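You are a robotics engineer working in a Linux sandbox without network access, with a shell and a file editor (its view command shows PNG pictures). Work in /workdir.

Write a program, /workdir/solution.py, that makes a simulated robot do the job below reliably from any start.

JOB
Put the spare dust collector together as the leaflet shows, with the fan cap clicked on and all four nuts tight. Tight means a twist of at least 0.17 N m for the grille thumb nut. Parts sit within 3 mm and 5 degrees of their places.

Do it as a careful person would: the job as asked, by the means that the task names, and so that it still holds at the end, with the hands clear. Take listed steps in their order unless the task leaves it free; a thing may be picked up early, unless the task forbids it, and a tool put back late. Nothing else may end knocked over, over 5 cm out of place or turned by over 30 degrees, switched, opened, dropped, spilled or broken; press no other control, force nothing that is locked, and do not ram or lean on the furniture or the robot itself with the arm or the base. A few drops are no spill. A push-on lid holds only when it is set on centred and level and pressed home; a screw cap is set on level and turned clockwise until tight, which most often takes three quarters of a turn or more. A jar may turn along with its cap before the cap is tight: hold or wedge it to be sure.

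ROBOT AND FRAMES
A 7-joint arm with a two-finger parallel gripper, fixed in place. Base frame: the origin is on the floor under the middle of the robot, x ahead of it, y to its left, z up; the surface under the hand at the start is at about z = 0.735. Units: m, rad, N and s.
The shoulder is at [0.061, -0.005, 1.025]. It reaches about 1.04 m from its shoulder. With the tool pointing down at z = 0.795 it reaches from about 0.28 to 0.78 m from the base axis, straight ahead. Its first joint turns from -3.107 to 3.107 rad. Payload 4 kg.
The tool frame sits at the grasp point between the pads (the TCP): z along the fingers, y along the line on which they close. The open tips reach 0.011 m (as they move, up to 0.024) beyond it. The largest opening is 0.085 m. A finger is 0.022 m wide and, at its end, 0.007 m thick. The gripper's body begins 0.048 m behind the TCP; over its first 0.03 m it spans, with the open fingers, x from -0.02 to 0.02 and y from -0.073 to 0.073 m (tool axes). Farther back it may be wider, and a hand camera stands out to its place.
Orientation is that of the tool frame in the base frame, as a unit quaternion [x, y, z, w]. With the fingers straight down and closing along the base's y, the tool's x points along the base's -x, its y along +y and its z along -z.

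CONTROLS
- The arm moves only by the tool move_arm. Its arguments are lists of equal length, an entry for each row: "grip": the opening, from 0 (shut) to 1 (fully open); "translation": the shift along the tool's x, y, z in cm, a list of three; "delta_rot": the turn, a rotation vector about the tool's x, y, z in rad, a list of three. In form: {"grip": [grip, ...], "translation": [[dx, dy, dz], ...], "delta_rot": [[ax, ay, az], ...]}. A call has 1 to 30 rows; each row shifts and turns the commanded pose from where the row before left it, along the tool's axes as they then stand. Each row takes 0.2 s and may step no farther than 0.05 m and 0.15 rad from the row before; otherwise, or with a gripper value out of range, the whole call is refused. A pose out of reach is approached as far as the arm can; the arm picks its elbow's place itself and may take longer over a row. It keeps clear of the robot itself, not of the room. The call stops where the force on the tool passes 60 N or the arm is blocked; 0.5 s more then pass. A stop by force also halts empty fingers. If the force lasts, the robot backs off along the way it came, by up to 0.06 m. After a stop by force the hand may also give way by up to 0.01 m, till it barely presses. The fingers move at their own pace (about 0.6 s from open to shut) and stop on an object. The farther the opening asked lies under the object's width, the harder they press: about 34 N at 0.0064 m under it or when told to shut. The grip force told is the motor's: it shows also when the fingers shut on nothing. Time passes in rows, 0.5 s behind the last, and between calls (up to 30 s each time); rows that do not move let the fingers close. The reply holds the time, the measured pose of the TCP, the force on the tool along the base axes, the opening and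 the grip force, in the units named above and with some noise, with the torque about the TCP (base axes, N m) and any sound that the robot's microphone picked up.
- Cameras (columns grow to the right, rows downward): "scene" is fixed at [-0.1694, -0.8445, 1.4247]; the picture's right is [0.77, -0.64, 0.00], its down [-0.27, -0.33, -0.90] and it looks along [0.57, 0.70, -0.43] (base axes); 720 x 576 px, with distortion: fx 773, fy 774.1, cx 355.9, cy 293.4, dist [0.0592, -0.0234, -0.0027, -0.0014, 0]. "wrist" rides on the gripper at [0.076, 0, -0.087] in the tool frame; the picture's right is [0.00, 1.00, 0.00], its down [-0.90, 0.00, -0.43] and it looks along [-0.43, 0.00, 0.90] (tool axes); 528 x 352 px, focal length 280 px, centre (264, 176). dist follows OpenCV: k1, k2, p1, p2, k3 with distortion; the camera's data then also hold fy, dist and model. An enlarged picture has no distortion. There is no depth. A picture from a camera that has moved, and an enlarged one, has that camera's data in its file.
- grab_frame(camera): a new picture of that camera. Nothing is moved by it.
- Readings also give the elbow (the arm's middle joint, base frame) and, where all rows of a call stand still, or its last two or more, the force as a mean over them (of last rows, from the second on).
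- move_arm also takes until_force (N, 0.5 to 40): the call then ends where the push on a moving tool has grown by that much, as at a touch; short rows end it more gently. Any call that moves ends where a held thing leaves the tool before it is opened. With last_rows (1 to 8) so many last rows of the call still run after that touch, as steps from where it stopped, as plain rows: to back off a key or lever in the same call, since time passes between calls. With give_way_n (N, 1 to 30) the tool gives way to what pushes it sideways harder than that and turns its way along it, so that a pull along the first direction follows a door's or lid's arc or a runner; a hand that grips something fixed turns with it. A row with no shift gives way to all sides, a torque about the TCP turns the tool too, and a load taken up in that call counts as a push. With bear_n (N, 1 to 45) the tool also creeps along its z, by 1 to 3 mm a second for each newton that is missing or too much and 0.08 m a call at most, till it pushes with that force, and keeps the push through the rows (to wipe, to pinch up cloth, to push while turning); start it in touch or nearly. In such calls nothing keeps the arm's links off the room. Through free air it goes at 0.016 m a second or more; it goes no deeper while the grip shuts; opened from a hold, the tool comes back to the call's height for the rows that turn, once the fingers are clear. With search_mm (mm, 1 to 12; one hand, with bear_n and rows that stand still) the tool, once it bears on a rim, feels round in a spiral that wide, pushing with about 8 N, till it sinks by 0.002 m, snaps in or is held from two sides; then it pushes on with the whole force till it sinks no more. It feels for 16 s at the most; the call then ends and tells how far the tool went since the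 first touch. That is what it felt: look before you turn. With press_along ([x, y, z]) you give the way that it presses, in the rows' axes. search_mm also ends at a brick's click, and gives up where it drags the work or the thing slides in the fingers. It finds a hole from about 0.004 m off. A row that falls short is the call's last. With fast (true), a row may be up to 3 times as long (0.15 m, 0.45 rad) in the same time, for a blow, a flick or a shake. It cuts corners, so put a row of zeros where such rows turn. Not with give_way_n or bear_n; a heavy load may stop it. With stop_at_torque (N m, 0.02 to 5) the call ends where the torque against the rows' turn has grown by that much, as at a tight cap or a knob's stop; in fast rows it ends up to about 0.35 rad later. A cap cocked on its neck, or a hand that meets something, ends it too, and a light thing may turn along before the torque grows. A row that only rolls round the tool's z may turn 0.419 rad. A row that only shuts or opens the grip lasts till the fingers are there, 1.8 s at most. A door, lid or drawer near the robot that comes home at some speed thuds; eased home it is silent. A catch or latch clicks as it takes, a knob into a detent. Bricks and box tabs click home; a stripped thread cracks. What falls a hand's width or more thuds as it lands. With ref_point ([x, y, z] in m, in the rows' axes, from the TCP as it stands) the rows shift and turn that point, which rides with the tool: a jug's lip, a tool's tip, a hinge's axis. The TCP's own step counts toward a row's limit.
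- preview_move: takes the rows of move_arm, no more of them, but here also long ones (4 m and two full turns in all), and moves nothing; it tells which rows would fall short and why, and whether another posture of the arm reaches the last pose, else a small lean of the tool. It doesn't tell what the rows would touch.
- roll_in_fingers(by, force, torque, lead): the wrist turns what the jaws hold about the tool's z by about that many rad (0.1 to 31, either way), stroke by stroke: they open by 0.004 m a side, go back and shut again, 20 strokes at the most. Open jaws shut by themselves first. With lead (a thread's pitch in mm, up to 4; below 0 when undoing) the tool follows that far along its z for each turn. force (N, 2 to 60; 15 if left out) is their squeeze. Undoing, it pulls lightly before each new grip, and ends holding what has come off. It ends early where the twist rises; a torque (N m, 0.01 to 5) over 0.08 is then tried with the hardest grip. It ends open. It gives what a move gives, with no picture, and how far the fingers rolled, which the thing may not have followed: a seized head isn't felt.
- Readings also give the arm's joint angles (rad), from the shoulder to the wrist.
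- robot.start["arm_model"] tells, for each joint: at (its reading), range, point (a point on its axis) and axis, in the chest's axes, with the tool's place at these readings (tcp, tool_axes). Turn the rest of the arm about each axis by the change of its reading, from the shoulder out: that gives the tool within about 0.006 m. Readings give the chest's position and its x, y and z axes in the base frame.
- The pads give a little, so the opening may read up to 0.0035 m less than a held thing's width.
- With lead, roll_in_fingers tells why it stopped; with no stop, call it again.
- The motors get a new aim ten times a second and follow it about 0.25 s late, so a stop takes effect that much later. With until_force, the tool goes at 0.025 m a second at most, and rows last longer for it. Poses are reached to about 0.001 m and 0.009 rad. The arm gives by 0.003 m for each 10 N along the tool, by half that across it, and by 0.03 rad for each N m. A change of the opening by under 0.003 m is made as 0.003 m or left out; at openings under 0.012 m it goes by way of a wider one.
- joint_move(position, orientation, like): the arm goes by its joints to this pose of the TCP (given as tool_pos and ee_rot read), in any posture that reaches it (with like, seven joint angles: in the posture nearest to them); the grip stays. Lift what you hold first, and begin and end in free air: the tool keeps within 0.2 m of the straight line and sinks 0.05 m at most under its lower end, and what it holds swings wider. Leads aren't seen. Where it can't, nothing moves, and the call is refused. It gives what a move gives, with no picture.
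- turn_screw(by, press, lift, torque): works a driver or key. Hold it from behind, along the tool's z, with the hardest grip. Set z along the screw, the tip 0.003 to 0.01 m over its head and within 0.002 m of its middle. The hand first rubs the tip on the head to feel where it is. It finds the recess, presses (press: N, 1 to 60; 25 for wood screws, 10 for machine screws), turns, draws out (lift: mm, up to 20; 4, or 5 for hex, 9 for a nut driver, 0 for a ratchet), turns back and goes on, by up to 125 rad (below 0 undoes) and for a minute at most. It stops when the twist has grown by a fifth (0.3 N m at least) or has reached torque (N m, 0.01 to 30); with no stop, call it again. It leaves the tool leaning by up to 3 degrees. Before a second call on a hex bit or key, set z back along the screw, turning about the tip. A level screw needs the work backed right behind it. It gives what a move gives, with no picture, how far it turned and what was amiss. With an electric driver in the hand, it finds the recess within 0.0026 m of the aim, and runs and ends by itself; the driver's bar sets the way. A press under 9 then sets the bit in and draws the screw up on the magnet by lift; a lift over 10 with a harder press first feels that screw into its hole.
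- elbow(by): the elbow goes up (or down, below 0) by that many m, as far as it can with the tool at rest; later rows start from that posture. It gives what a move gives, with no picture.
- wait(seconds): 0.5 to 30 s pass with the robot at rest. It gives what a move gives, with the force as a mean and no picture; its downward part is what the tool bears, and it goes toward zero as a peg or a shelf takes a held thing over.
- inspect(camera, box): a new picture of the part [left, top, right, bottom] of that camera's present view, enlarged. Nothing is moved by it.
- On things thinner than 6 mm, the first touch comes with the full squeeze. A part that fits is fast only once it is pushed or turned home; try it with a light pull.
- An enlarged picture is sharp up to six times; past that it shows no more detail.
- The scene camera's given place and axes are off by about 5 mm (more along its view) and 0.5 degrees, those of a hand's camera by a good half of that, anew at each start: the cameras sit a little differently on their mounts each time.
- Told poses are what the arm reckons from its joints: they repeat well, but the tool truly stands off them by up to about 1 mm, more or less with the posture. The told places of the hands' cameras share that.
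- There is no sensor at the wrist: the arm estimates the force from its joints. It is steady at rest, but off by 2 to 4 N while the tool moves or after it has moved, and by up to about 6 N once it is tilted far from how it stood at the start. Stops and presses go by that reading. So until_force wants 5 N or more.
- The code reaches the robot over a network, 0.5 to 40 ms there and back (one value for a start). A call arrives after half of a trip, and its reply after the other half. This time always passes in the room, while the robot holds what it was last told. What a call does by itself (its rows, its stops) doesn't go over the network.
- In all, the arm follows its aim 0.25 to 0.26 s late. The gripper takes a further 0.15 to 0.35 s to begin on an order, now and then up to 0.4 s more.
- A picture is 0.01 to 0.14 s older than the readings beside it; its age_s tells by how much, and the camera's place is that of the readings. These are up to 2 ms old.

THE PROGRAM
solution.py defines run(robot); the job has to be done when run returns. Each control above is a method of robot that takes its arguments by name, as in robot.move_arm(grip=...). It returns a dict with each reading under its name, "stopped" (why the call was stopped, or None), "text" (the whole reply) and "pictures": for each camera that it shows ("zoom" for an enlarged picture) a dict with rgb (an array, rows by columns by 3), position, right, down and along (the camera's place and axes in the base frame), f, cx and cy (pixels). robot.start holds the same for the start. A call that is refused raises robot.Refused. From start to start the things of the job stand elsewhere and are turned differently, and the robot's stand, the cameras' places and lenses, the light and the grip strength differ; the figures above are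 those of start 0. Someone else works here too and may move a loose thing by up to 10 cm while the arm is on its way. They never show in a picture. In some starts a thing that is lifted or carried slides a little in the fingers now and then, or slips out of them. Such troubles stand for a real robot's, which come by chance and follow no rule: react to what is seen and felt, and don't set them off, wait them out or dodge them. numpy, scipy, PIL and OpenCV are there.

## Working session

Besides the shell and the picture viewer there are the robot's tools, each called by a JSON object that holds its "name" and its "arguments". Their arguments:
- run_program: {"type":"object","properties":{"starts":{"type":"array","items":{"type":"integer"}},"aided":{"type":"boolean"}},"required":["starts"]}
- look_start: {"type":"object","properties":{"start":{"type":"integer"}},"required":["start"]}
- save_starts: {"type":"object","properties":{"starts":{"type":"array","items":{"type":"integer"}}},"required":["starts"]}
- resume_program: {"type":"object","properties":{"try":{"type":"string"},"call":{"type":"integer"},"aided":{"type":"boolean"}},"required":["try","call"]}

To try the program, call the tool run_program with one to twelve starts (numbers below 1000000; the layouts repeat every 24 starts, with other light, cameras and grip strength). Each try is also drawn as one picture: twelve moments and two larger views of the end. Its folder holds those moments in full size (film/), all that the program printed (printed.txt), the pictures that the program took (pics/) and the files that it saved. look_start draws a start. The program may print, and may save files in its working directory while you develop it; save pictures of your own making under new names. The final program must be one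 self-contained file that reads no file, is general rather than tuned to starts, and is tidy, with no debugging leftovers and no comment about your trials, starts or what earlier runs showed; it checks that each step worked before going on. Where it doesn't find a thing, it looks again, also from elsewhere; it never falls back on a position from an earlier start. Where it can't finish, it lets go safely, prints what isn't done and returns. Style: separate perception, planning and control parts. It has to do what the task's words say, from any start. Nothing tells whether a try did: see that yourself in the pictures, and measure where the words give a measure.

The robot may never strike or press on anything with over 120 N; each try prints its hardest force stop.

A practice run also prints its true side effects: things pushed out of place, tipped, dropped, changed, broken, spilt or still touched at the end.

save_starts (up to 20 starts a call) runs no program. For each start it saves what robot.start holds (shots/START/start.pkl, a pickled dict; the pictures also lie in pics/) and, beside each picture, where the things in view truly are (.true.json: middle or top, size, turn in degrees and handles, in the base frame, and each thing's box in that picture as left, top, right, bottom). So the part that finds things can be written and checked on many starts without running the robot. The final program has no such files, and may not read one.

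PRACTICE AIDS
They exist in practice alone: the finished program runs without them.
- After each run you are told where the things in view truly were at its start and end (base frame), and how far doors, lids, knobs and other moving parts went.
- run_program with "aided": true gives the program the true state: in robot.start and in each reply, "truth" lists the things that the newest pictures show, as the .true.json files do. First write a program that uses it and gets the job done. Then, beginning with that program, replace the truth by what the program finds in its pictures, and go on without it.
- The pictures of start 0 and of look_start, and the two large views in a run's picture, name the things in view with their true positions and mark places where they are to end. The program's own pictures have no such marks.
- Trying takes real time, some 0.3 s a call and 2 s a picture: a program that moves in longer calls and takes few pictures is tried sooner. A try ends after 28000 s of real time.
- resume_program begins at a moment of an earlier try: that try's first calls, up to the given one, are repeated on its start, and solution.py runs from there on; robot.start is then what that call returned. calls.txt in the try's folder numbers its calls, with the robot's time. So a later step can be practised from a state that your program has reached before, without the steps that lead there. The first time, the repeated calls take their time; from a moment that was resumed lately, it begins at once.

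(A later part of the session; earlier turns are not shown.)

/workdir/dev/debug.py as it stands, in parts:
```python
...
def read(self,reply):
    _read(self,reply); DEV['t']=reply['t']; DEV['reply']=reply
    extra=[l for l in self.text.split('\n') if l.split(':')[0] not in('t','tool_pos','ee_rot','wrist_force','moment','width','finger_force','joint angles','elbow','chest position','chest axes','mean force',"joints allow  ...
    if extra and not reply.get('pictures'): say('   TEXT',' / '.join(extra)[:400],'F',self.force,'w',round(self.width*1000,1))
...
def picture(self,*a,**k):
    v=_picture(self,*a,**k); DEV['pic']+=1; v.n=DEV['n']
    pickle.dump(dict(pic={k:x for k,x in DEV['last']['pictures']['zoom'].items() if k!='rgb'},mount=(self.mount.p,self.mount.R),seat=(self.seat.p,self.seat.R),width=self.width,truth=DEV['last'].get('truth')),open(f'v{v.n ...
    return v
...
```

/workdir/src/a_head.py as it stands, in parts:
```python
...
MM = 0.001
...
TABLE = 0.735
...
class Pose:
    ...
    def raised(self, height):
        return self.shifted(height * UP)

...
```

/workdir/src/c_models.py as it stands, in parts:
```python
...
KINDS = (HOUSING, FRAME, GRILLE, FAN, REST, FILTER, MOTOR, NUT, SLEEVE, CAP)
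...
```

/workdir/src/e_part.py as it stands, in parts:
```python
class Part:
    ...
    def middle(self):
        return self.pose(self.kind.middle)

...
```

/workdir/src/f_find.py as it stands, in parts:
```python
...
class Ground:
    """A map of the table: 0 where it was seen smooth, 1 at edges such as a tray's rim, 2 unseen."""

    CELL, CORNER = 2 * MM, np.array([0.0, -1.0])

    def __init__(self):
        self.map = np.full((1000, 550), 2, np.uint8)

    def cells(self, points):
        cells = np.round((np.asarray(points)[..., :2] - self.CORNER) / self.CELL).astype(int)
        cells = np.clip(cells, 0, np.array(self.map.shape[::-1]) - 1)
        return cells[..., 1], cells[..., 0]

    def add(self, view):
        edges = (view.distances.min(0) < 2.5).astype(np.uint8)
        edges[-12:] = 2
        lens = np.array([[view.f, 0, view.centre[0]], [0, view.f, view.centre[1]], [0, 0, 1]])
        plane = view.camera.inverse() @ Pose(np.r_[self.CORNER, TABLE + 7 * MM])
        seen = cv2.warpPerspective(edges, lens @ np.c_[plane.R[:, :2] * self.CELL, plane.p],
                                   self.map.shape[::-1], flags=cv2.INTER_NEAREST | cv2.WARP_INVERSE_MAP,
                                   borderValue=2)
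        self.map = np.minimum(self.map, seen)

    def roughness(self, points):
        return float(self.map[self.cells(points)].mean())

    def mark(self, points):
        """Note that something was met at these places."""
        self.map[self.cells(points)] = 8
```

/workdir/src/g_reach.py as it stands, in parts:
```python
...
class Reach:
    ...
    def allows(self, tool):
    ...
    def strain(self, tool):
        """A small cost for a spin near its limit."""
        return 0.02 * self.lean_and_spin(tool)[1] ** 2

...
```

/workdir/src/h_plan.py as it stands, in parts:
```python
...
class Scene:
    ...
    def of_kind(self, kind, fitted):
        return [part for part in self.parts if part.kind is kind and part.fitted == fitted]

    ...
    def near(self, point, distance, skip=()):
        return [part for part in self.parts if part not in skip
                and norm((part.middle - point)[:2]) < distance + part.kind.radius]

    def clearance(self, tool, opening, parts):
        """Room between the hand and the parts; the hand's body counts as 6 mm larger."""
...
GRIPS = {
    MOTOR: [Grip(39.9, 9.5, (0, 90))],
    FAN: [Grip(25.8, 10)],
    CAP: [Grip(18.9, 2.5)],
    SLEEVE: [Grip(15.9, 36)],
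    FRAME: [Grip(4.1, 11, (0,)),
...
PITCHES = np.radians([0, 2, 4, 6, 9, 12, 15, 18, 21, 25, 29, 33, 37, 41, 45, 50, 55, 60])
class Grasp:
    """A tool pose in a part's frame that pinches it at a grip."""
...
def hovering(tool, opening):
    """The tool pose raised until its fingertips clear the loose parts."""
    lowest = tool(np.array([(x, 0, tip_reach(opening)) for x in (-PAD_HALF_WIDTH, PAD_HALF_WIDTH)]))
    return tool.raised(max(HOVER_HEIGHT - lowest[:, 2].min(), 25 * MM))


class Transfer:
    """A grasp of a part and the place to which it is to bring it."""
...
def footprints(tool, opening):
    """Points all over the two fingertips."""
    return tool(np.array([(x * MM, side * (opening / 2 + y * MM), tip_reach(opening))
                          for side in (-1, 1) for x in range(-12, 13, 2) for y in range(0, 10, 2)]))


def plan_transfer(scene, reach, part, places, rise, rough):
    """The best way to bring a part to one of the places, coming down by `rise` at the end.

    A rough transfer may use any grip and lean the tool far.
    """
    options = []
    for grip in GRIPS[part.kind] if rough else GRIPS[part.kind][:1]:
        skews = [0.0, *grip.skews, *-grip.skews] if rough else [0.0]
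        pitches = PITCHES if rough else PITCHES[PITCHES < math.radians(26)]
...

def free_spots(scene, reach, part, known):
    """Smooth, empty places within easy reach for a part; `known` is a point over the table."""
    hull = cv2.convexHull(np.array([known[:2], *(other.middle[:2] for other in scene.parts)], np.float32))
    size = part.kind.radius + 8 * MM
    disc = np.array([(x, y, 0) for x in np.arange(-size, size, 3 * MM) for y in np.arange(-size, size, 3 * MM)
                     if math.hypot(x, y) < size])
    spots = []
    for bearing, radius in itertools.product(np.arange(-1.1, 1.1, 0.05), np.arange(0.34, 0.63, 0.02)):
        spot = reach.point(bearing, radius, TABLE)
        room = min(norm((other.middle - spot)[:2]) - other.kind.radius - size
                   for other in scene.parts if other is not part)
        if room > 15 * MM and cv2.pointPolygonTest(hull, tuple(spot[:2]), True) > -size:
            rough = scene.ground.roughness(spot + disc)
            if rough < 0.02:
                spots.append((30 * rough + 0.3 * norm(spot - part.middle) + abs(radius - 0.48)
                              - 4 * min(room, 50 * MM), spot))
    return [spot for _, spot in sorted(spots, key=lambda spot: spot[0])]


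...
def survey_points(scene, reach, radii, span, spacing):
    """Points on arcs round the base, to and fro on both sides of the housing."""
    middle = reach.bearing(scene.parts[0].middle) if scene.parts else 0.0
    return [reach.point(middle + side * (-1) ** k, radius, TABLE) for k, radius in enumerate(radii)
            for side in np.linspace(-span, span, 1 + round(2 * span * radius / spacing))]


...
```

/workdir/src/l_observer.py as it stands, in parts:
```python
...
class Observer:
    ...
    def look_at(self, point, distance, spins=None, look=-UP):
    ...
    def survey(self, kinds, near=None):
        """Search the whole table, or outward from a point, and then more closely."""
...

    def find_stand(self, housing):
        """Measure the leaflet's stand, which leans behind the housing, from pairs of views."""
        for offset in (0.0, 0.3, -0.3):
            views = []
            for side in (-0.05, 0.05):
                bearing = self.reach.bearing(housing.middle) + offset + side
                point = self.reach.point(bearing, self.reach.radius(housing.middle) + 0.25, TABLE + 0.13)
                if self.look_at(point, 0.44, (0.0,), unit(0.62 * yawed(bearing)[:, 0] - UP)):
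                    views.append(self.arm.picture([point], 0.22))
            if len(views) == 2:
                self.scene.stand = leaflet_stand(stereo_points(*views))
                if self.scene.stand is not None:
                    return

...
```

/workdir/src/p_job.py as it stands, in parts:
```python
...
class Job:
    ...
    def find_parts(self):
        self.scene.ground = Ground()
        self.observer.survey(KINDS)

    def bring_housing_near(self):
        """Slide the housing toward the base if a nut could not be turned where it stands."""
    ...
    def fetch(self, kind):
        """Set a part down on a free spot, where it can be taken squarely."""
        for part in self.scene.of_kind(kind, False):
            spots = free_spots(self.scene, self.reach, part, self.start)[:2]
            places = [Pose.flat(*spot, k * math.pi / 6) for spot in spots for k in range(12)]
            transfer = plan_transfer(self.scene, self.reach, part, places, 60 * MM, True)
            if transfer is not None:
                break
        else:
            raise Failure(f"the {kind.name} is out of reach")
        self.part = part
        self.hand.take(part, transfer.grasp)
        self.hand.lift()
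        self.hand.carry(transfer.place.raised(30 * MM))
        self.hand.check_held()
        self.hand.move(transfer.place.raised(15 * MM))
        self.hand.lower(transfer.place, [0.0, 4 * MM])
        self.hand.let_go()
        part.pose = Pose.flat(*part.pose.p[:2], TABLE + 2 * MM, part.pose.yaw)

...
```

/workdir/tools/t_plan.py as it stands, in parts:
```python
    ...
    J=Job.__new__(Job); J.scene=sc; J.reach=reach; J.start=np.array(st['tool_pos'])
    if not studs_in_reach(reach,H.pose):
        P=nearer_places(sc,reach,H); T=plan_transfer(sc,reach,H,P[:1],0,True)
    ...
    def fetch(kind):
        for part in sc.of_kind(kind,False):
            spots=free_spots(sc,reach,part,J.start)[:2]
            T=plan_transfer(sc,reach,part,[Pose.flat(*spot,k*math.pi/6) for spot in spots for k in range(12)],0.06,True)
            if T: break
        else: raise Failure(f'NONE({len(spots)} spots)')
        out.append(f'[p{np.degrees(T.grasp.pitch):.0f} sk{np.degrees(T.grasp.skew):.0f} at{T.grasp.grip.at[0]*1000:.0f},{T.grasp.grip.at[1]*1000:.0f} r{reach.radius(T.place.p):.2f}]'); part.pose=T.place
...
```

View /workdir/view/s.png

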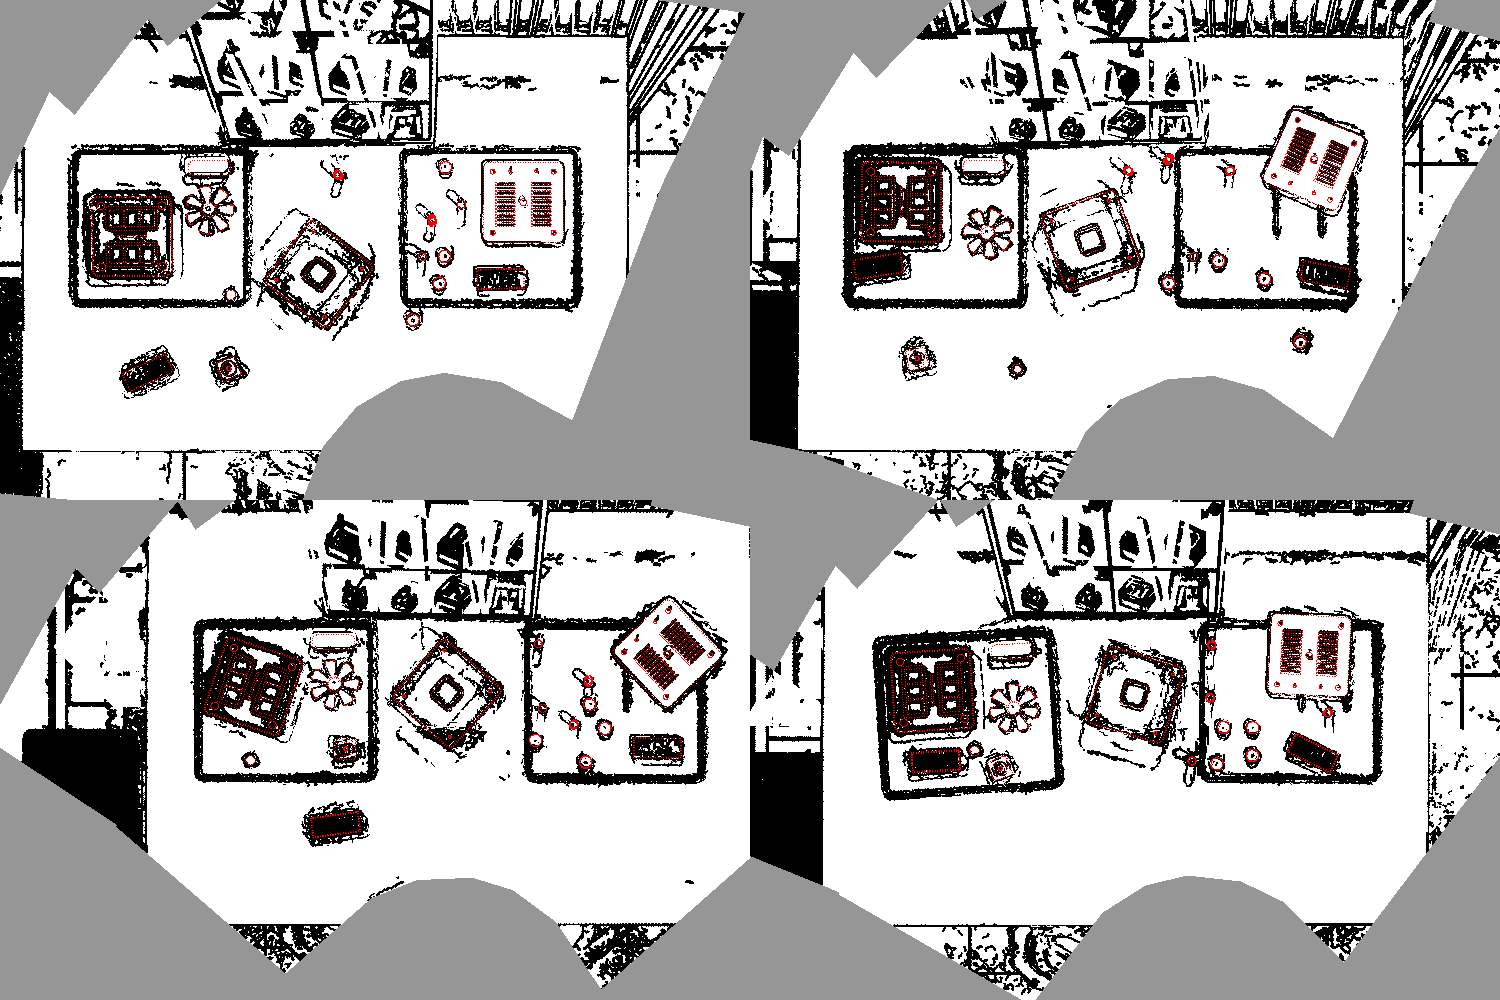

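```bash
cd /workdir && python3 - <<'EOF'
p='/workdir/src/h_plan.py'; s=open(p).read()
a=s.index('def plan_transfer('); b=s.index('def free_spots(')
s=s[:a]+'''def grasps(kind, rough):
    """All grasps of a kind of part, plainest first; rough ones use any grip and lean far."""
    pitches = PITCHES if rough else PITCHES[PITCHES < math.radians(26)]
    return sorted((Grasp(grip, direction, pitch, skew) for grip in GRIPS[kind][:None if rough else 1]
                   for direction in np.r_[grip.across, grip.across + math.pi]
                   for pitch in np.r_[pitches, -pitches[1:]]
                   for skew in ([0.0, *grip.skews, *-grip.skews] if rough else [0.0])),
                  key=lambda grasp: grasp.cost)


def taking_cost(scene, part, grasp):
    """How near the hand comes to other things, and to rims, as it takes a part."""
    tool = part.pose @ grasp.tool
    others = scene.near(tool.p, 0.15, [part])
    room = scene.clearance(tool, grasp.opening, others)
    if room < 2 * MM or scene.clearance(tool, grasp.opening, [part]) < 0.5 * MM:
        return math.inf
    room = min(room, scene.clearance(tool.raised(30 * MM), grasp.opening, others))
    tips = footprints(tool, grasp.opening)
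    weight = 2.0 if tips[:, 2].min() < TABLE + 12 * MM else 0.1
    return math.inf if room < 2 * MM else max(0.0, 1 - room / (12 * MM)) + weight * scene.ground.roughness(tips)


def plan_transfer(scene, reach, part, places, rise, rough):
    """The best way to bring a part to one of the places, coming down by `rise` at the end."""
    best = Transfer(None, None, math.inf)
    for grasp in grasps(part.kind, rough):
        if grasp.cost + 0.05 >= best.cost:
            break
        tool = part.pose @ grasp.tool
        if not (reach.allows(tool) and reach.allows(hovering(tool, grasp.opening))):
            continue
        ends = [(place @ grasp.square, place) for place in places]
        ends = sorted((end for end in ends if reach.allows(end[0]) and reach.allows(end[0].raised(rise))),
                      key=lambda end: reach.strain(end[0]))
        cost = grasp.cost + reach.strain(tool) + (taking_cost(scene, part, grasp) if ends else math.inf)
        for end, place in ends[:6]:
            if cost + reach.strain(end) >= best.cost:
                break
            if scene.clearance(end, grasp.grip.width + 6 * MM, scene.near(end.p, 0.15, [part])) > 0.8 * MM:
                best = Transfer(grasp, place, cost + reach.strain(end))
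    return None if best.grasp is None else best


'''+s[b:]
s=s.replace('''def free_spots(scene, reach, part, known):
    """Smooth, empty places within easy reach for a part; `known` is a point over the table."""
    hull = cv2.convexHull(np.array([known[:2], *(other.middle[:2] for other in scene.parts)], np.float32))
''','''def free_spots(scene, reach, part):
    """Smooth, empty places on the table, within easy reach, for a part."""
    hull = cv2.convexHull(np.array(scene.ground.known, np.float32)[:, :2].copy())
''')
s=s.replace("np.arange(-1.1, 1.1, 0.05), np.arange(0.34, 0.63, 0.02)","np.arange(-1.2, 1.25, 0.05), np.arange(0.32, 0.63, 0.02)")
open(p,'w').write(s)
p='/workdir/src/f_find.py'; s=open(p).read()
s=s.replace('''    """A map of the table: 0 where it was seen smooth, 1 at edges such as a tray's rim, 2 unseen."""
''','''    """A map of the table: 0 where it was seen smooth, 1 at edges such as a tray's rim, 2 unseen.

    `known` lists points that are known to lie over the table.
    """
''')
s=s.replace('''        self.map = np.full((1000, 550), 2, np.uint8)
''','''        self.map = np.full((1000, 550), 2, np.uint8)
        self.known = []
''')
open(p,'w').write(s)
p='/workdir/src/l_observer.py'; s=open(p).read()
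s=s.replace('''    def find_stand(self''','''    def map_ground(self, points):
        for point in points:
            if self.look_at(point, 0.42, (1.57, -1.57)):
                self.scene.ground.add(self.arm.picture())

    def find_stand(self''')
open(p,'w').write(s)
p='/workdir/src/p_job.py'; s=open(p).read()
s=s.replace('''        self.observer.survey(KINDS)
''','''        self.observer.survey(KINDS)
        self.scene.ground.known = [self.start, *(part.middle for part in self.scene.parts)]
''')
s=s.replace('''        for part in self.scene.of_kind(kind, False):
            spots = free_spots(self.scene, self.reach, part, self.start)[:2]
''','''        for part in self.scene.of_kind(kind, False):
            if not free_spots(self.scene, self.reach, part):
                self.observer.map_ground(survey_points(self.scene, self.reach, (0.42, 0.6), 1.0, 0.22))
            spots = free_spots(self.scene, self.reach, part)[:2]
''')
open(p,'w').write(s)
p='/workdir/tools/t_plan.py'; s=open(p).read()
s=s.replace("free_spots(sc,reach,part,J.start)","free_spots(sc,reach,part)").replace("    if not studs_in","    sc.ground.known=[J.start,*(p.middle for p in sc.parts)]\n    if not studs_in")
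open(p,'w').write(s)
EOF
(python3 tools/t_plan.py 1 3 4 11 12 13 > /tmp/a.txt 2>&1 &  python3 tools/t_plan.py 15 16 18 20 22 > /tmp/b.txt 2>&1; wait); cat /tmp/a.txt /tmp/b.txt | cut -c1-420; tools/build.sh dev/debug.py
```

```text
1 otor0 heel4  cap0 eeve0 eeve0 eeve0 eeve0 [p37 sk0 at0,0 r0.48] rame0 lter0 lter9 ille0  nut0  nut0  nut0 ? [p33 sk-5 at0,0 r0.48] rest0 2s
3 otor9 heel2  cap0 eeve0 eeve0 eeve0 eeve4 [p37 sk0 at0,0 r0.62] rame0 lter0 lter0 ille6  nut0  nut0  nut0 ? [p33 sk-5 at0,0 r0.48] rest0 2s
4 DRAG [-26.75 -11.2 ] 0 p0 [ 0.  78.2] otor2 heel15  cap0 eeve2 eeve0 eeve0 eeve6 [p29 sk0 at0,0 r0.42] rame0 lter0 lter0 ille9  nut0  nut0  nut2 ? [p18 sk-20 at0,0 r0.48] rest0 14s
11 otor0 heel9  cap0 eeve0 eeve0 eeve0 eeve0 [p55 sk0 at0,0 r0.48] rame0 lter0 lter9 ille4  nut0  nut0  nut0 ? [p41 sk-5 at0,0 r0.48] rest0 3s
12 otor0 heel2  cap0 eeve0 eeve0 eeve2 eeve4 [p33 sk8 at0,-20 r0.40] rame0 lter0 [p29 sk-5 at0,0 r0.52] lter0 ille12  nut0  nut0  nut0 ? [p41 sk-5 at0,0 r0.48] rest0 12s
13 otor0 heel4  cap0 eeve0 eeve0 eeve0 eeve0 [p37 sk0 at0,0 r0.48] rame0 lter0 lter9 ille0  nut0  nut0  nut15 ? [p33 sk-5 at0,0 r0.48] rest0 11s
15 otor4 heel2  cap0 eeve0 eeve0 eeve0 eeve0 [p37 sk0 at0,0 r0.62] rame0 lter0 lter0 ille0  nut0  nut0  nut4 ? [p33 sk-5 at0,0 r0.48] rest0 2s
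16 otor0 heel15  cap2 eeve0 eeve0 eeve0 eeve4 rame NONE(0 spots) lter0 lter0 ille0  nut0  nut0  nut0 ? [p37 sk-10 at0,0 r0.46] rest0 10s
18 DRAG [-46.34 -31.44] 0 p0 [  0.  -78.2] otor0 heel4  cap0 eeve0 eeve2 eeve9 eeve2 [p33 sk0 at0,0 r0.42] rame0 lter0 lter9 ille12  nut0  nut4  nut9 ? [p9 sk-20 at0,0 r0.48] rest0 25s
20 DRAG [-32.21 -20.16] 0 p0 [  0.  -78.2] otor4 heel25  cap0 eeve0 eeve0 eeve2 eeve4 [p50 sk-4 at35,-78 r0.46] rame0 lter0 lter0 ille0  nut0  nut0  nut4 ? [p50 sk-15 at0,0 r0.48] rest0 2s
22 otor0 heel15  cap0 eeve0 eeve0 eeve0 eeve0 [p33 sk0 at78,-35 r0.48] rame0 lter0 [p45 sk0 at0,0 r0.48] lter0 ille0  nut0  nut0  nut0 ? [p37 sk-10 at0,0 r0.48] rest0 2s
2038 solution.py
```

{"name": "run_program", "arguments": {"starts": [4,12,13,16,20,21], "aided": true}}

```text
start 4: the program ran to its end; ended at 374 s after 254 calls; force stops 0; side effects: none; picture: runs/018_start4/film.png
truly, at the start (base frame, m): dust collector housing middle [0.645, 0.245, 0.784], turned -16.0 degrees; fan motor middle [0.57, 0.499, 0.76], turned -43.0 degrees; fan wheel middle [0.679, 0.479, 0.748], turned -90.0 degrees; spacer sleeve middle [0.678, 0.077, 0.764], turned -42.0 degrees; spacer sleeve middle [0.59, -0.065, 0.764], turned -171.0 degrees; spacer sleeve middle [0.777, 0.141, 0.76], turned 46.0 degrees; spacer sleeve middle [0.584, -0.121, 0.764], turned 3.0 degrees; filter frame middle [0.58, 0.628, 0.75], turned -178.0 degrees; pleated filter middle [0.414, 0.58, 0.743], turned 162.0 degrees; pleated filter middle [0.564, -0.198, 0.747], turned 113.0 degrees; slotted grille middle [0.782, -0.172, 0.754], turned -120.0 degrees; wrist rest middle [0.763, 0.482, 0.751], turned -90.0 degrees; fan cap middle [0.4, 0.429, 0.74], turned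 -90.0 degrees; grille thumb nut middle [0.577, 0.078, 0.746], turned 171.0 degrees; grille thumb nut middle [0.667, -0.01, 0.746], turned 120.0 degrees; grille thumb nut middle [0.405, -0.139, 0.742], turned -92.0 degrees
truly, at the end (base frame, m): dust collector housing middle [0.626, 0.225, 0.784], turned -16.0 degrees; fan motor middle [0.626, 0.225, 0.768], turned -106.0 degrees; fan wheel middle [0.625, 0.224, 0.774], turned -115.0 degrees; spacer sleeve middle [0.678, 0.077, 0.764], turned -42.0 degrees; spacer sleeve middle [0.59, -0.065, 0.764], turned -171.0 degrees; spacer sleeve middle [0.777, 0.141, 0.76], turned 46.0 degrees; spacer sleeve middle [0.584, -0.121, 0.764], turned 3.0 degrees; filter frame middle [0.58, 0.628, 0.75], turned -178.0 degrees; pleated filter middle [0.414, 0.58, 0.743], turned 162.0 degrees; pleated filter middle [0.564, -0.198, 0.747], turned 113.0 degrees; slotted grille middle [0.782, -0.172, 0.754], turned -120.0 degrees; wrist rest middle [0.763, 0.482, 0.751], turned -90.0 degrees; fan cap middle [0.626, 0.225, 0.789], turned -105.0 degrees; grille thumb nut middle [0.577, 0.078, 0.746], turned 171.0 degrees; grille thumb nut middle [0.667, -0.01, 0.746], turned 120.0 degrees; grille thumb nut middle [0.405, -0.139, 0.742], turned -92.0 degrees
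Stopped because the seat of the fan cap does not show.
Not done: fan cap, spacer sleeve, spacer sleeve, spacer sleeve, spacer sleeve, filter frame, filter, filter, grille, thumb nut, thumb nut, thumb nut, thumb nut, wrist rest.

start 12: the program ran to its end; ended at 471 s after 327 calls; force stops 0; side effects: none; picture: runs/018_start12/film.png
truly, at the start (base frame, m): dust collector housing middle [0.62, 0.219, 0.784], turned 20.0 degrees; fan motor middle [0.382, 0.565, 0.757], turned 15.0 degrees; fan wheel middle [0.634, 0.426, 0.747], turned 83.0 degrees; spacer sleeve middle [0.778, 0.065, 0.76], turned 123.0 degrees; spacer sleeve middle [0.586, 0.012, 0.764], turned -60.0 degrees; spacer sleeve middle [0.756, 0.141, 0.76], turned 33.0 degrees; spacer sleeve middle [0.757, -0.059, 0.764], turned -139.0 degrees; filter frame middle [0.695, 0.598, 0.75], turned -90.0 degrees; pleated filter middle [0.567, 0.644, 0.747], turned 9.0 degrees; pleated filter middle [0.551, -0.25, 0.747], turned -11.0 degrees; slotted grille middle [0.781, -0.228, 0.754], turned 67.0 degrees; wrist rest middle [0.763, 0.432, 0.751], turned -90.0 degrees; fan cap middle [0.362, 0.366, 0.74], turned -163.0 degrees; grille thumb nut middle [0.534, 0.062, 0.742], turned 94.0 degrees; grille thumb nut middle [0.578, -0.037, 0.746], turned -155.0 degrees; grille thumb nut middle [0.416, -0.201, 0.742], turned 123.0 degrees
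truly, at the end (base frame, m): dust collector housing middle [0.62, 0.219, 0.784], turned 20.0 degrees; fan motor middle [0.62, 0.218, 0.767], turned -70.0 degrees; fan wheel middle [0.621, 0.219, 0.774], turned 72.0 degrees; spacer sleeve middle [0.698, 0.182, 0.771], turned 101.0 degrees; spacer sleeve middle [0.656, 0.297, 0.771], turned -9.0 degrees; spacer sleeve middle [0.584, 0.141, 0.771], turned 94.0 degrees; spacer sleeve middle [0.542, 0.255, 0.771], turned -59.0 degrees; filter frame middle [0.38, 0.244, 0.746], turned 180.0 degrees; pleated filter middle [0.567, 0.644, 0.747], turned 9.0 degrees; pleated filter middle [0.551, -0.25, 0.747], turned -11.0 degrees; slotted grille middle [0.781, -0.228, 0.754], turned 67.0 degrees; wrist rest middle [0.763, 0.432, 0.751], turned -90.0 degrees; fan cap middle [0.62, 0.218, 0.789], turned -168.0 degrees; grille thumb nut middle [0.534, 0.062, 0.742], turned 94.0 degrees; grille thumb nut middle [0.578, -0.037, 0.746], turned -155.0 degrees; grille thumb nut middle [0.416, -0.201, 0.742], turned 123.0 degrees
Stopped because the robot refused a call (it found no way there; nothing moved).
Not done: filter frame, filter, filter, grille, thumb nut, thumb nut, thumb nut, thumb nut, wrist rest.

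start 13: the program ran to its end; ended at 450 s after 275 calls; force stops 0; side effects: none; picture: runs/018_start13/film.png
truly, at the start (base frame, m): dust collector housing middle [0.647, 0.129, 0.784], turned -1.0 degrees; fan motor middle [0.55, 0.358, 0.76], turned -90.0 degrees; fan wheel middle [0.679, 0.379, 0.747], turned -90.0 degrees; spacer sleeve middle [0.638, -0.028, 0.764], turned 68.0 degrees; spacer sleeve middle [0.633, -0.09, 0.764], turned -180.0 degrees; spacer sleeve middle [0.705, 0.251, 0.76], turned -25.0 degrees; spacer sleeve middle [0.628, -0.128, 0.764], turned -68.0 degrees; filter frame middle [0.695, 0.548, 0.75], turned -90.0 degrees; pleated filter middle [0.553, 0.55, 0.747], turned 0.0 degrees; pleated filter middle [0.567, -0.232, 0.747], turned -17.0 degrees; slotted grille middle [0.695, -0.248, 0.756], turned -90.0 degrees; wrist rest middle [0.763, 0.382, 0.751], turned -90.0 degrees; fan cap middle [0.445, 0.521, 0.74], turned -169.0 degrees; grille thumb nut middle [0.589, 0.011, 0.742], turned 12.0 degrees; grille thumb nut middle [0.676, -0.138, 0.746], turned -38.0 degrees; grille thumb nut middle [0.426, -0.025, 0.742], turned -128.0 degrees
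truly, at the end (base frame, m): dust collector housing middle [0.647, 0.129, 0.784], turned -1.0 degrees; fan motor middle [0.648, 0.128, 0.768], turned 179.0 degrees; fan wheel middle [0.679, 0.379, 0.747], turned -90.0 degrees; spacer sleeve middle [0.638, -0.028, 0.764], turned 68.0 degrees; spacer sleeve middle [0.633, -0.09, 0.764], turned -180.0 degrees; spacer sleeve middle [0.705, 0.251, 0.76], turned -25.0 degrees; spacer sleeve middle [0.628, -0.128, 0.764], turned -68.0 degrees; filter frame middle [0.695, 0.548, 0.75], turned -90.0 degrees; pleated filter middle [0.553, 0.55, 0.747], turned 0.0 degrees; pleated filter middle [0.567, -0.232, 0.747], turned -17.0 degrees; slotted grille middle [0.695, -0.248, 0.756], turned -90.0 degrees; wrist rest middle [0.763, 0.382, 0.751], turned -90.0 degrees; fan cap middle [0.445, 0.521, 0.74], turned -169.0 degrees; grille thumb nut middle [0.589, 0.011, 0.742], turned 12.0 degrees; grille thumb nut middle [0.676, -0.138, 0.746], turned -38.0 degrees; grille thumb nut middle [0.426, -0.025, 0.742], turned -128.0 degrees
Stopped because no motor was found.
Not done: motor, fan wheel, fan cap, spacer sleeve, spacer sleeve, spacer sleeve, spacer sleeve, filter frame, filter, filter, grille, thumb nut, thumb nut, thumb nut, thumb nut, wrist rest.

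start 16: the program ran to its end; ended at 339 s after 235 calls; force stops 0; side effects: none; picture: runs/018_start16/film.png
truly, at the start (base frame, m): dust collector housing middle [0.551, 0.261, 0.784], turned -38.0 degrees; fan motor middle [0.361, 0.442, 0.757], turned 112.0 degrees; fan wheel middle [0.679, 0.479, 0.747], turned -90.0 degrees; spacer sleeve middle [0.749, 0.219, 0.76], turned 6.0 degrees; spacer sleeve middle [0.586, 0.055, 0.764], turned -13.0 degrees; spacer sleeve middle [0.663, 0.036, 0.764], turned 39.0 degrees; spacer sleeve middle [0.691, -0.024, 0.764], turned -12.0 degrees; filter frame middle [0.626, 0.636, 0.75], turned 0.0 degrees; pleated filter middle [0.354, 0.604, 0.743], turned -155.0 degrees; pleated filter middle [0.542, -0.103, 0.747], turned 1.0 degrees; slotted grille middle [0.695, -0.148, 0.756], turned -90.0 degrees; wrist rest middle [0.763, 0.482, 0.751], turned -90.0 degrees; fan cap middle [0.509, 0.438, 0.744], turned 100.0 degrees; grille thumb nut middle [0.764, 0.008, 0.746], turned 20.0 degrees; grille thumb nut middle [0.587, 0.01, 0.746], turned 61.0 degrees; grille thumb nut middle [0.46, 0.073, 0.742], turned -24.0 degrees
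truly, at the end (base frame, m): dust collector housing middle [0.551, 0.261, 0.784], turned -38.0 degrees; fan motor middle [0.552, 0.261, 0.767], turned 52.0 degrees; fan wheel middle [0.55, 0.26, 0.774], turned -91.0 degrees; spacer sleeve middle [0.749, 0.219, 0.76], turned 6.0 degrees; spacer sleeve middle [0.586, 0.055, 0.764], turned -13.0 degrees; spacer sleeve middle [0.663, 0.036, 0.764], turned 39.0 degrees; spacer sleeve middle [0.691, -0.024, 0.764], turned -12.0 degrees; filter frame middle [0.626, 0.636, 0.75], turned 0.0 degrees; pleated filter middle [0.354, 0.604, 0.743], turned -155.0 degrees; pleated filter middle [0.542, -0.103, 0.747], turned 1.0 degrees; slotted grille middle [0.695, -0.148, 0.756], turned -90.0 degrees; wrist rest middle [0.763, 0.482, 0.751], turned -90.0 degrees; fan cap middle [0.552, 0.261, 0.79], turned -57.0 degrees; grille thumb nut middle [0.764, 0.008, 0.746], turned 20.0 degrees; grille thumb nut middle [0.587, 0.01, 0.746], turned 61.0 degrees; grille thumb nut middle [0.46, 0.073, 0.742], turned -24.0 degrees
Stopped because the fan cap did not click.
Not done: fan cap, spacer sleeve, spacer sleeve, spacer sleeve, spacer sleeve, filter frame, filter, filter, grille, thumb nut, thumb nut, thumb nut, thumb nut, wrist rest.

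start 20: the program ran to its end; ended at 370 s after 262 calls; force stops 1, the hardest at 60 N; side effects: none; picture: runs/018_start20/film.png
truly, at the start (base frame, m): dust collector housing middle [0.621, 0.351, 0.784], turned -153.0 degrees; fan motor middle [0.542, 0.535, 0.76], turned -85.0 degrees; fan wheel middle [0.649, 0.581, 0.747], turned -49.0 degrees; spacer sleeve middle [0.766, 0.164, 0.764], turned -79.0 degrees; spacer sleeve middle [0.636, 0.129, 0.764], turned -1.0 degrees; spacer sleeve middle [0.671, 0.18, 0.764], turned -165.0 degrees; spacer sleeve middle [0.721, 0.061, 0.764], turned -41.0 degrees; filter frame middle [0.695, 0.748, 0.75], turned -90.0 degrees; pleated filter middle [0.425, 0.563, 0.743], turned 178.0 degrees; pleated filter middle [0.543, -0.085, 0.747], turned -162.0 degrees; slotted grille middle [0.741, -0.078, 0.756], turned 160.0 degrees; wrist rest middle [0.763, 0.582, 0.751], turned -90.0 degrees; fan cap middle [0.342, 0.531, 0.74], turned -94.0 degrees; grille thumb nut middle [0.605, 0.008, 0.746], turned -62.0 degrees; grille thumb nut middle [0.774, 0.118, 0.746], turned -80.0 degrees; grille thumb nut middle [0.537, 0.152, 0.746], turned -90.0 degrees
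truly, at the end (base frame, m): dust collector housing middle [0.613, 0.306, 0.784], turned -152.0 degrees; fan motor middle [0.613, 0.306, 0.768], turned -152.0 degrees; fan wheel middle [0.613, 0.304, 0.774], turned -48.0 degrees; spacer sleeve middle [0.766, 0.164, 0.764], turned -79.0 degrees; spacer sleeve middle [0.636, 0.129, 0.764], turned -1.0 degrees; spacer sleeve middle [0.671, 0.18, 0.764], turned -165.0 degrees; spacer sleeve middle [0.721, 0.061, 0.764], turned -41.0 degrees; filter frame middle [0.695, 0.748, 0.75], turned -90.0 degrees; pleated filter middle [0.425, 0.563, 0.743], turned 178.0 degrees; pleated filter middle [0.543, -0.085, 0.747], turned -162.0 degrees; slotted grille middle [0.741, -0.078, 0.756], turned 160.0 degrees; wrist rest middle [0.763, 0.582, 0.751], turned -90.0 degrees; fan cap middle [0.613, 0.306, 0.79], turned 158.0 degrees; grille thumb nut middle [0.605, 0.008, 0.746], turned -62.0 degrees; grille thumb nut middle [0.774, 0.118, 0.746], turned -80.0 degrees; grille thumb nut middle [0.537, 0.152, 0.746], turned -90.0 degrees
Stopped because the fan cap did not click.
Not done: fan cap, spacer sleeve, spacer sleeve, spacer sleeve, spacer sleeve, filter frame, filter, filter, grille, thumb nut, thumb nut, thumb nut, thumb nut, wrist rest.

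start 21: the program ran to its end; ended at 1092 s after 651 calls; force stops 0; side effects: none; picture: runs/018_start21/film.png
truly, at the start (base frame, m): dust collector housing middle [0.616, 0.079, 0.784], turned -116.0 degrees; fan motor middle [0.463, 0.411, 0.757], turned -77.0 degrees; fan wheel middle [0.679, 0.329, 0.747], turned -90.0 degrees; spacer sleeve middle [0.707, -0.1, 0.764], turned 48.0 degrees; spacer sleeve middle [0.689, -0.139, 0.764], turned -38.0 degrees; spacer sleeve middle [0.775, 0.083, 0.76], turned 91.0 degrees; spacer sleeve middle [0.694, -0.176, 0.764], turned -120.0 degrees; filter frame middle [0.695, 0.498, 0.75], turned -90.0 degrees; pleated filter middle [0.552, 0.363, 0.747], turned 30.0 degrees; pleated filter middle [0.532, -0.172, 0.747], turned -1.0 degrees; slotted grille middle [0.695, -0.298, 0.756], turned -90.0 degrees; wrist rest middle [0.763, 0.332, 0.751], turned -90.0 degrees; fan cap middle [0.457, 0.509, 0.74], turned -36.0 degrees; grille thumb nut middle [0.593, -0.098, 0.746], turned -90.0 degrees; grille thumb nut middle [0.583, -0.19, 0.746], turned -122.0 degrees; grille thumb nut middle [0.53, -0.287, 0.746], turned 146.0 degrees
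truly, at the end (base frame, m): dust collector housing middle [0.616, 0.079, 0.784], turned -117.0 degrees; filter frame middle [0.617, 0.08, 0.807], turned -117.0 degrees; pleated filter middle [0.601, 0.048, 0.809], turned -117.0 degrees; pleated filter middle [0.633, 0.112, 0.809], turned 64.0 degrees; slotted grille middle [0.617, 0.08, 0.828], turned -117.0 degrees; wrist rest middle [0.672, 0.052, 0.834], turned -116.0 degrees; grille thumb nut middle [0.643, -0.002, 0.829], turned -126.0 degrees; grille thumb nut middle [0.589, 0.161, 0.829], turned -126.0 degrees; grille thumb nut middle [0.698, 0.107, 0.829], turned 143.0 degrees; grille thumb nut middle [0.534, 0.052, 0.829], turned 55.0 degrees; grille parts tray middle [0.645, -0.23, 0.741], turned -90.0 degrees; dust collector leaflet middle [0.91, 0.114, 0.868], turned -93.0 degrees
The dust collector is assembled.
```

```bash
cd /workdir; ls; wc -l src/*.py dev/*.py tools/*; ls runs | tail -30
```

```text
__pycache__
dev
pics
runs
shots
solution.py
src
start0
tools
view
   100 src/a_head.py
   188 src/b_shapes.py
   133 src/c_models.py
   212 src/d_fit.py
    54 src/e_part.py
    62 src/explore_lib.py
   189 src/f_find.py
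    85 src/g_reach.py
   269 src/h_plan.py
   118 src/k_arm.py
   149 src/l_observer.py
   184 src/m_hand.py
   274 src/p_job.py
    44 dev/collect.py
    18 dev/collect2.py
     9 dev/collect3.py
    83 dev/debug.py
    65 dev/phys1.py
    44 dev/phys2.py
     3 tools/build.sh
     1 tools/cal19.npy
    20 tools/dev.py
     0 tools/dims.json
   100 tools/fitdims.py
    13 tools/mont.py
    26 tools/t_cal.py
    31 tools/t_det.py
    30 tools/t_plan.py
     8 tools/t_show.py
    45 tools/t_wall.py
  2557 total
003_start2
004_start2
005_start1
006_start1
007_start19
008_start28
009_start19
010_start19
011_start19
012_start19
013_start19
014_start19
015_start19
016_start48
016_start57
016_start68
017_start12
017_start13
017_start16
017_start18
017_start20
017_start4
017_start8
017_start9
018_start12
018_start13
018_start16
018_start20
018_start21
018_start4
```

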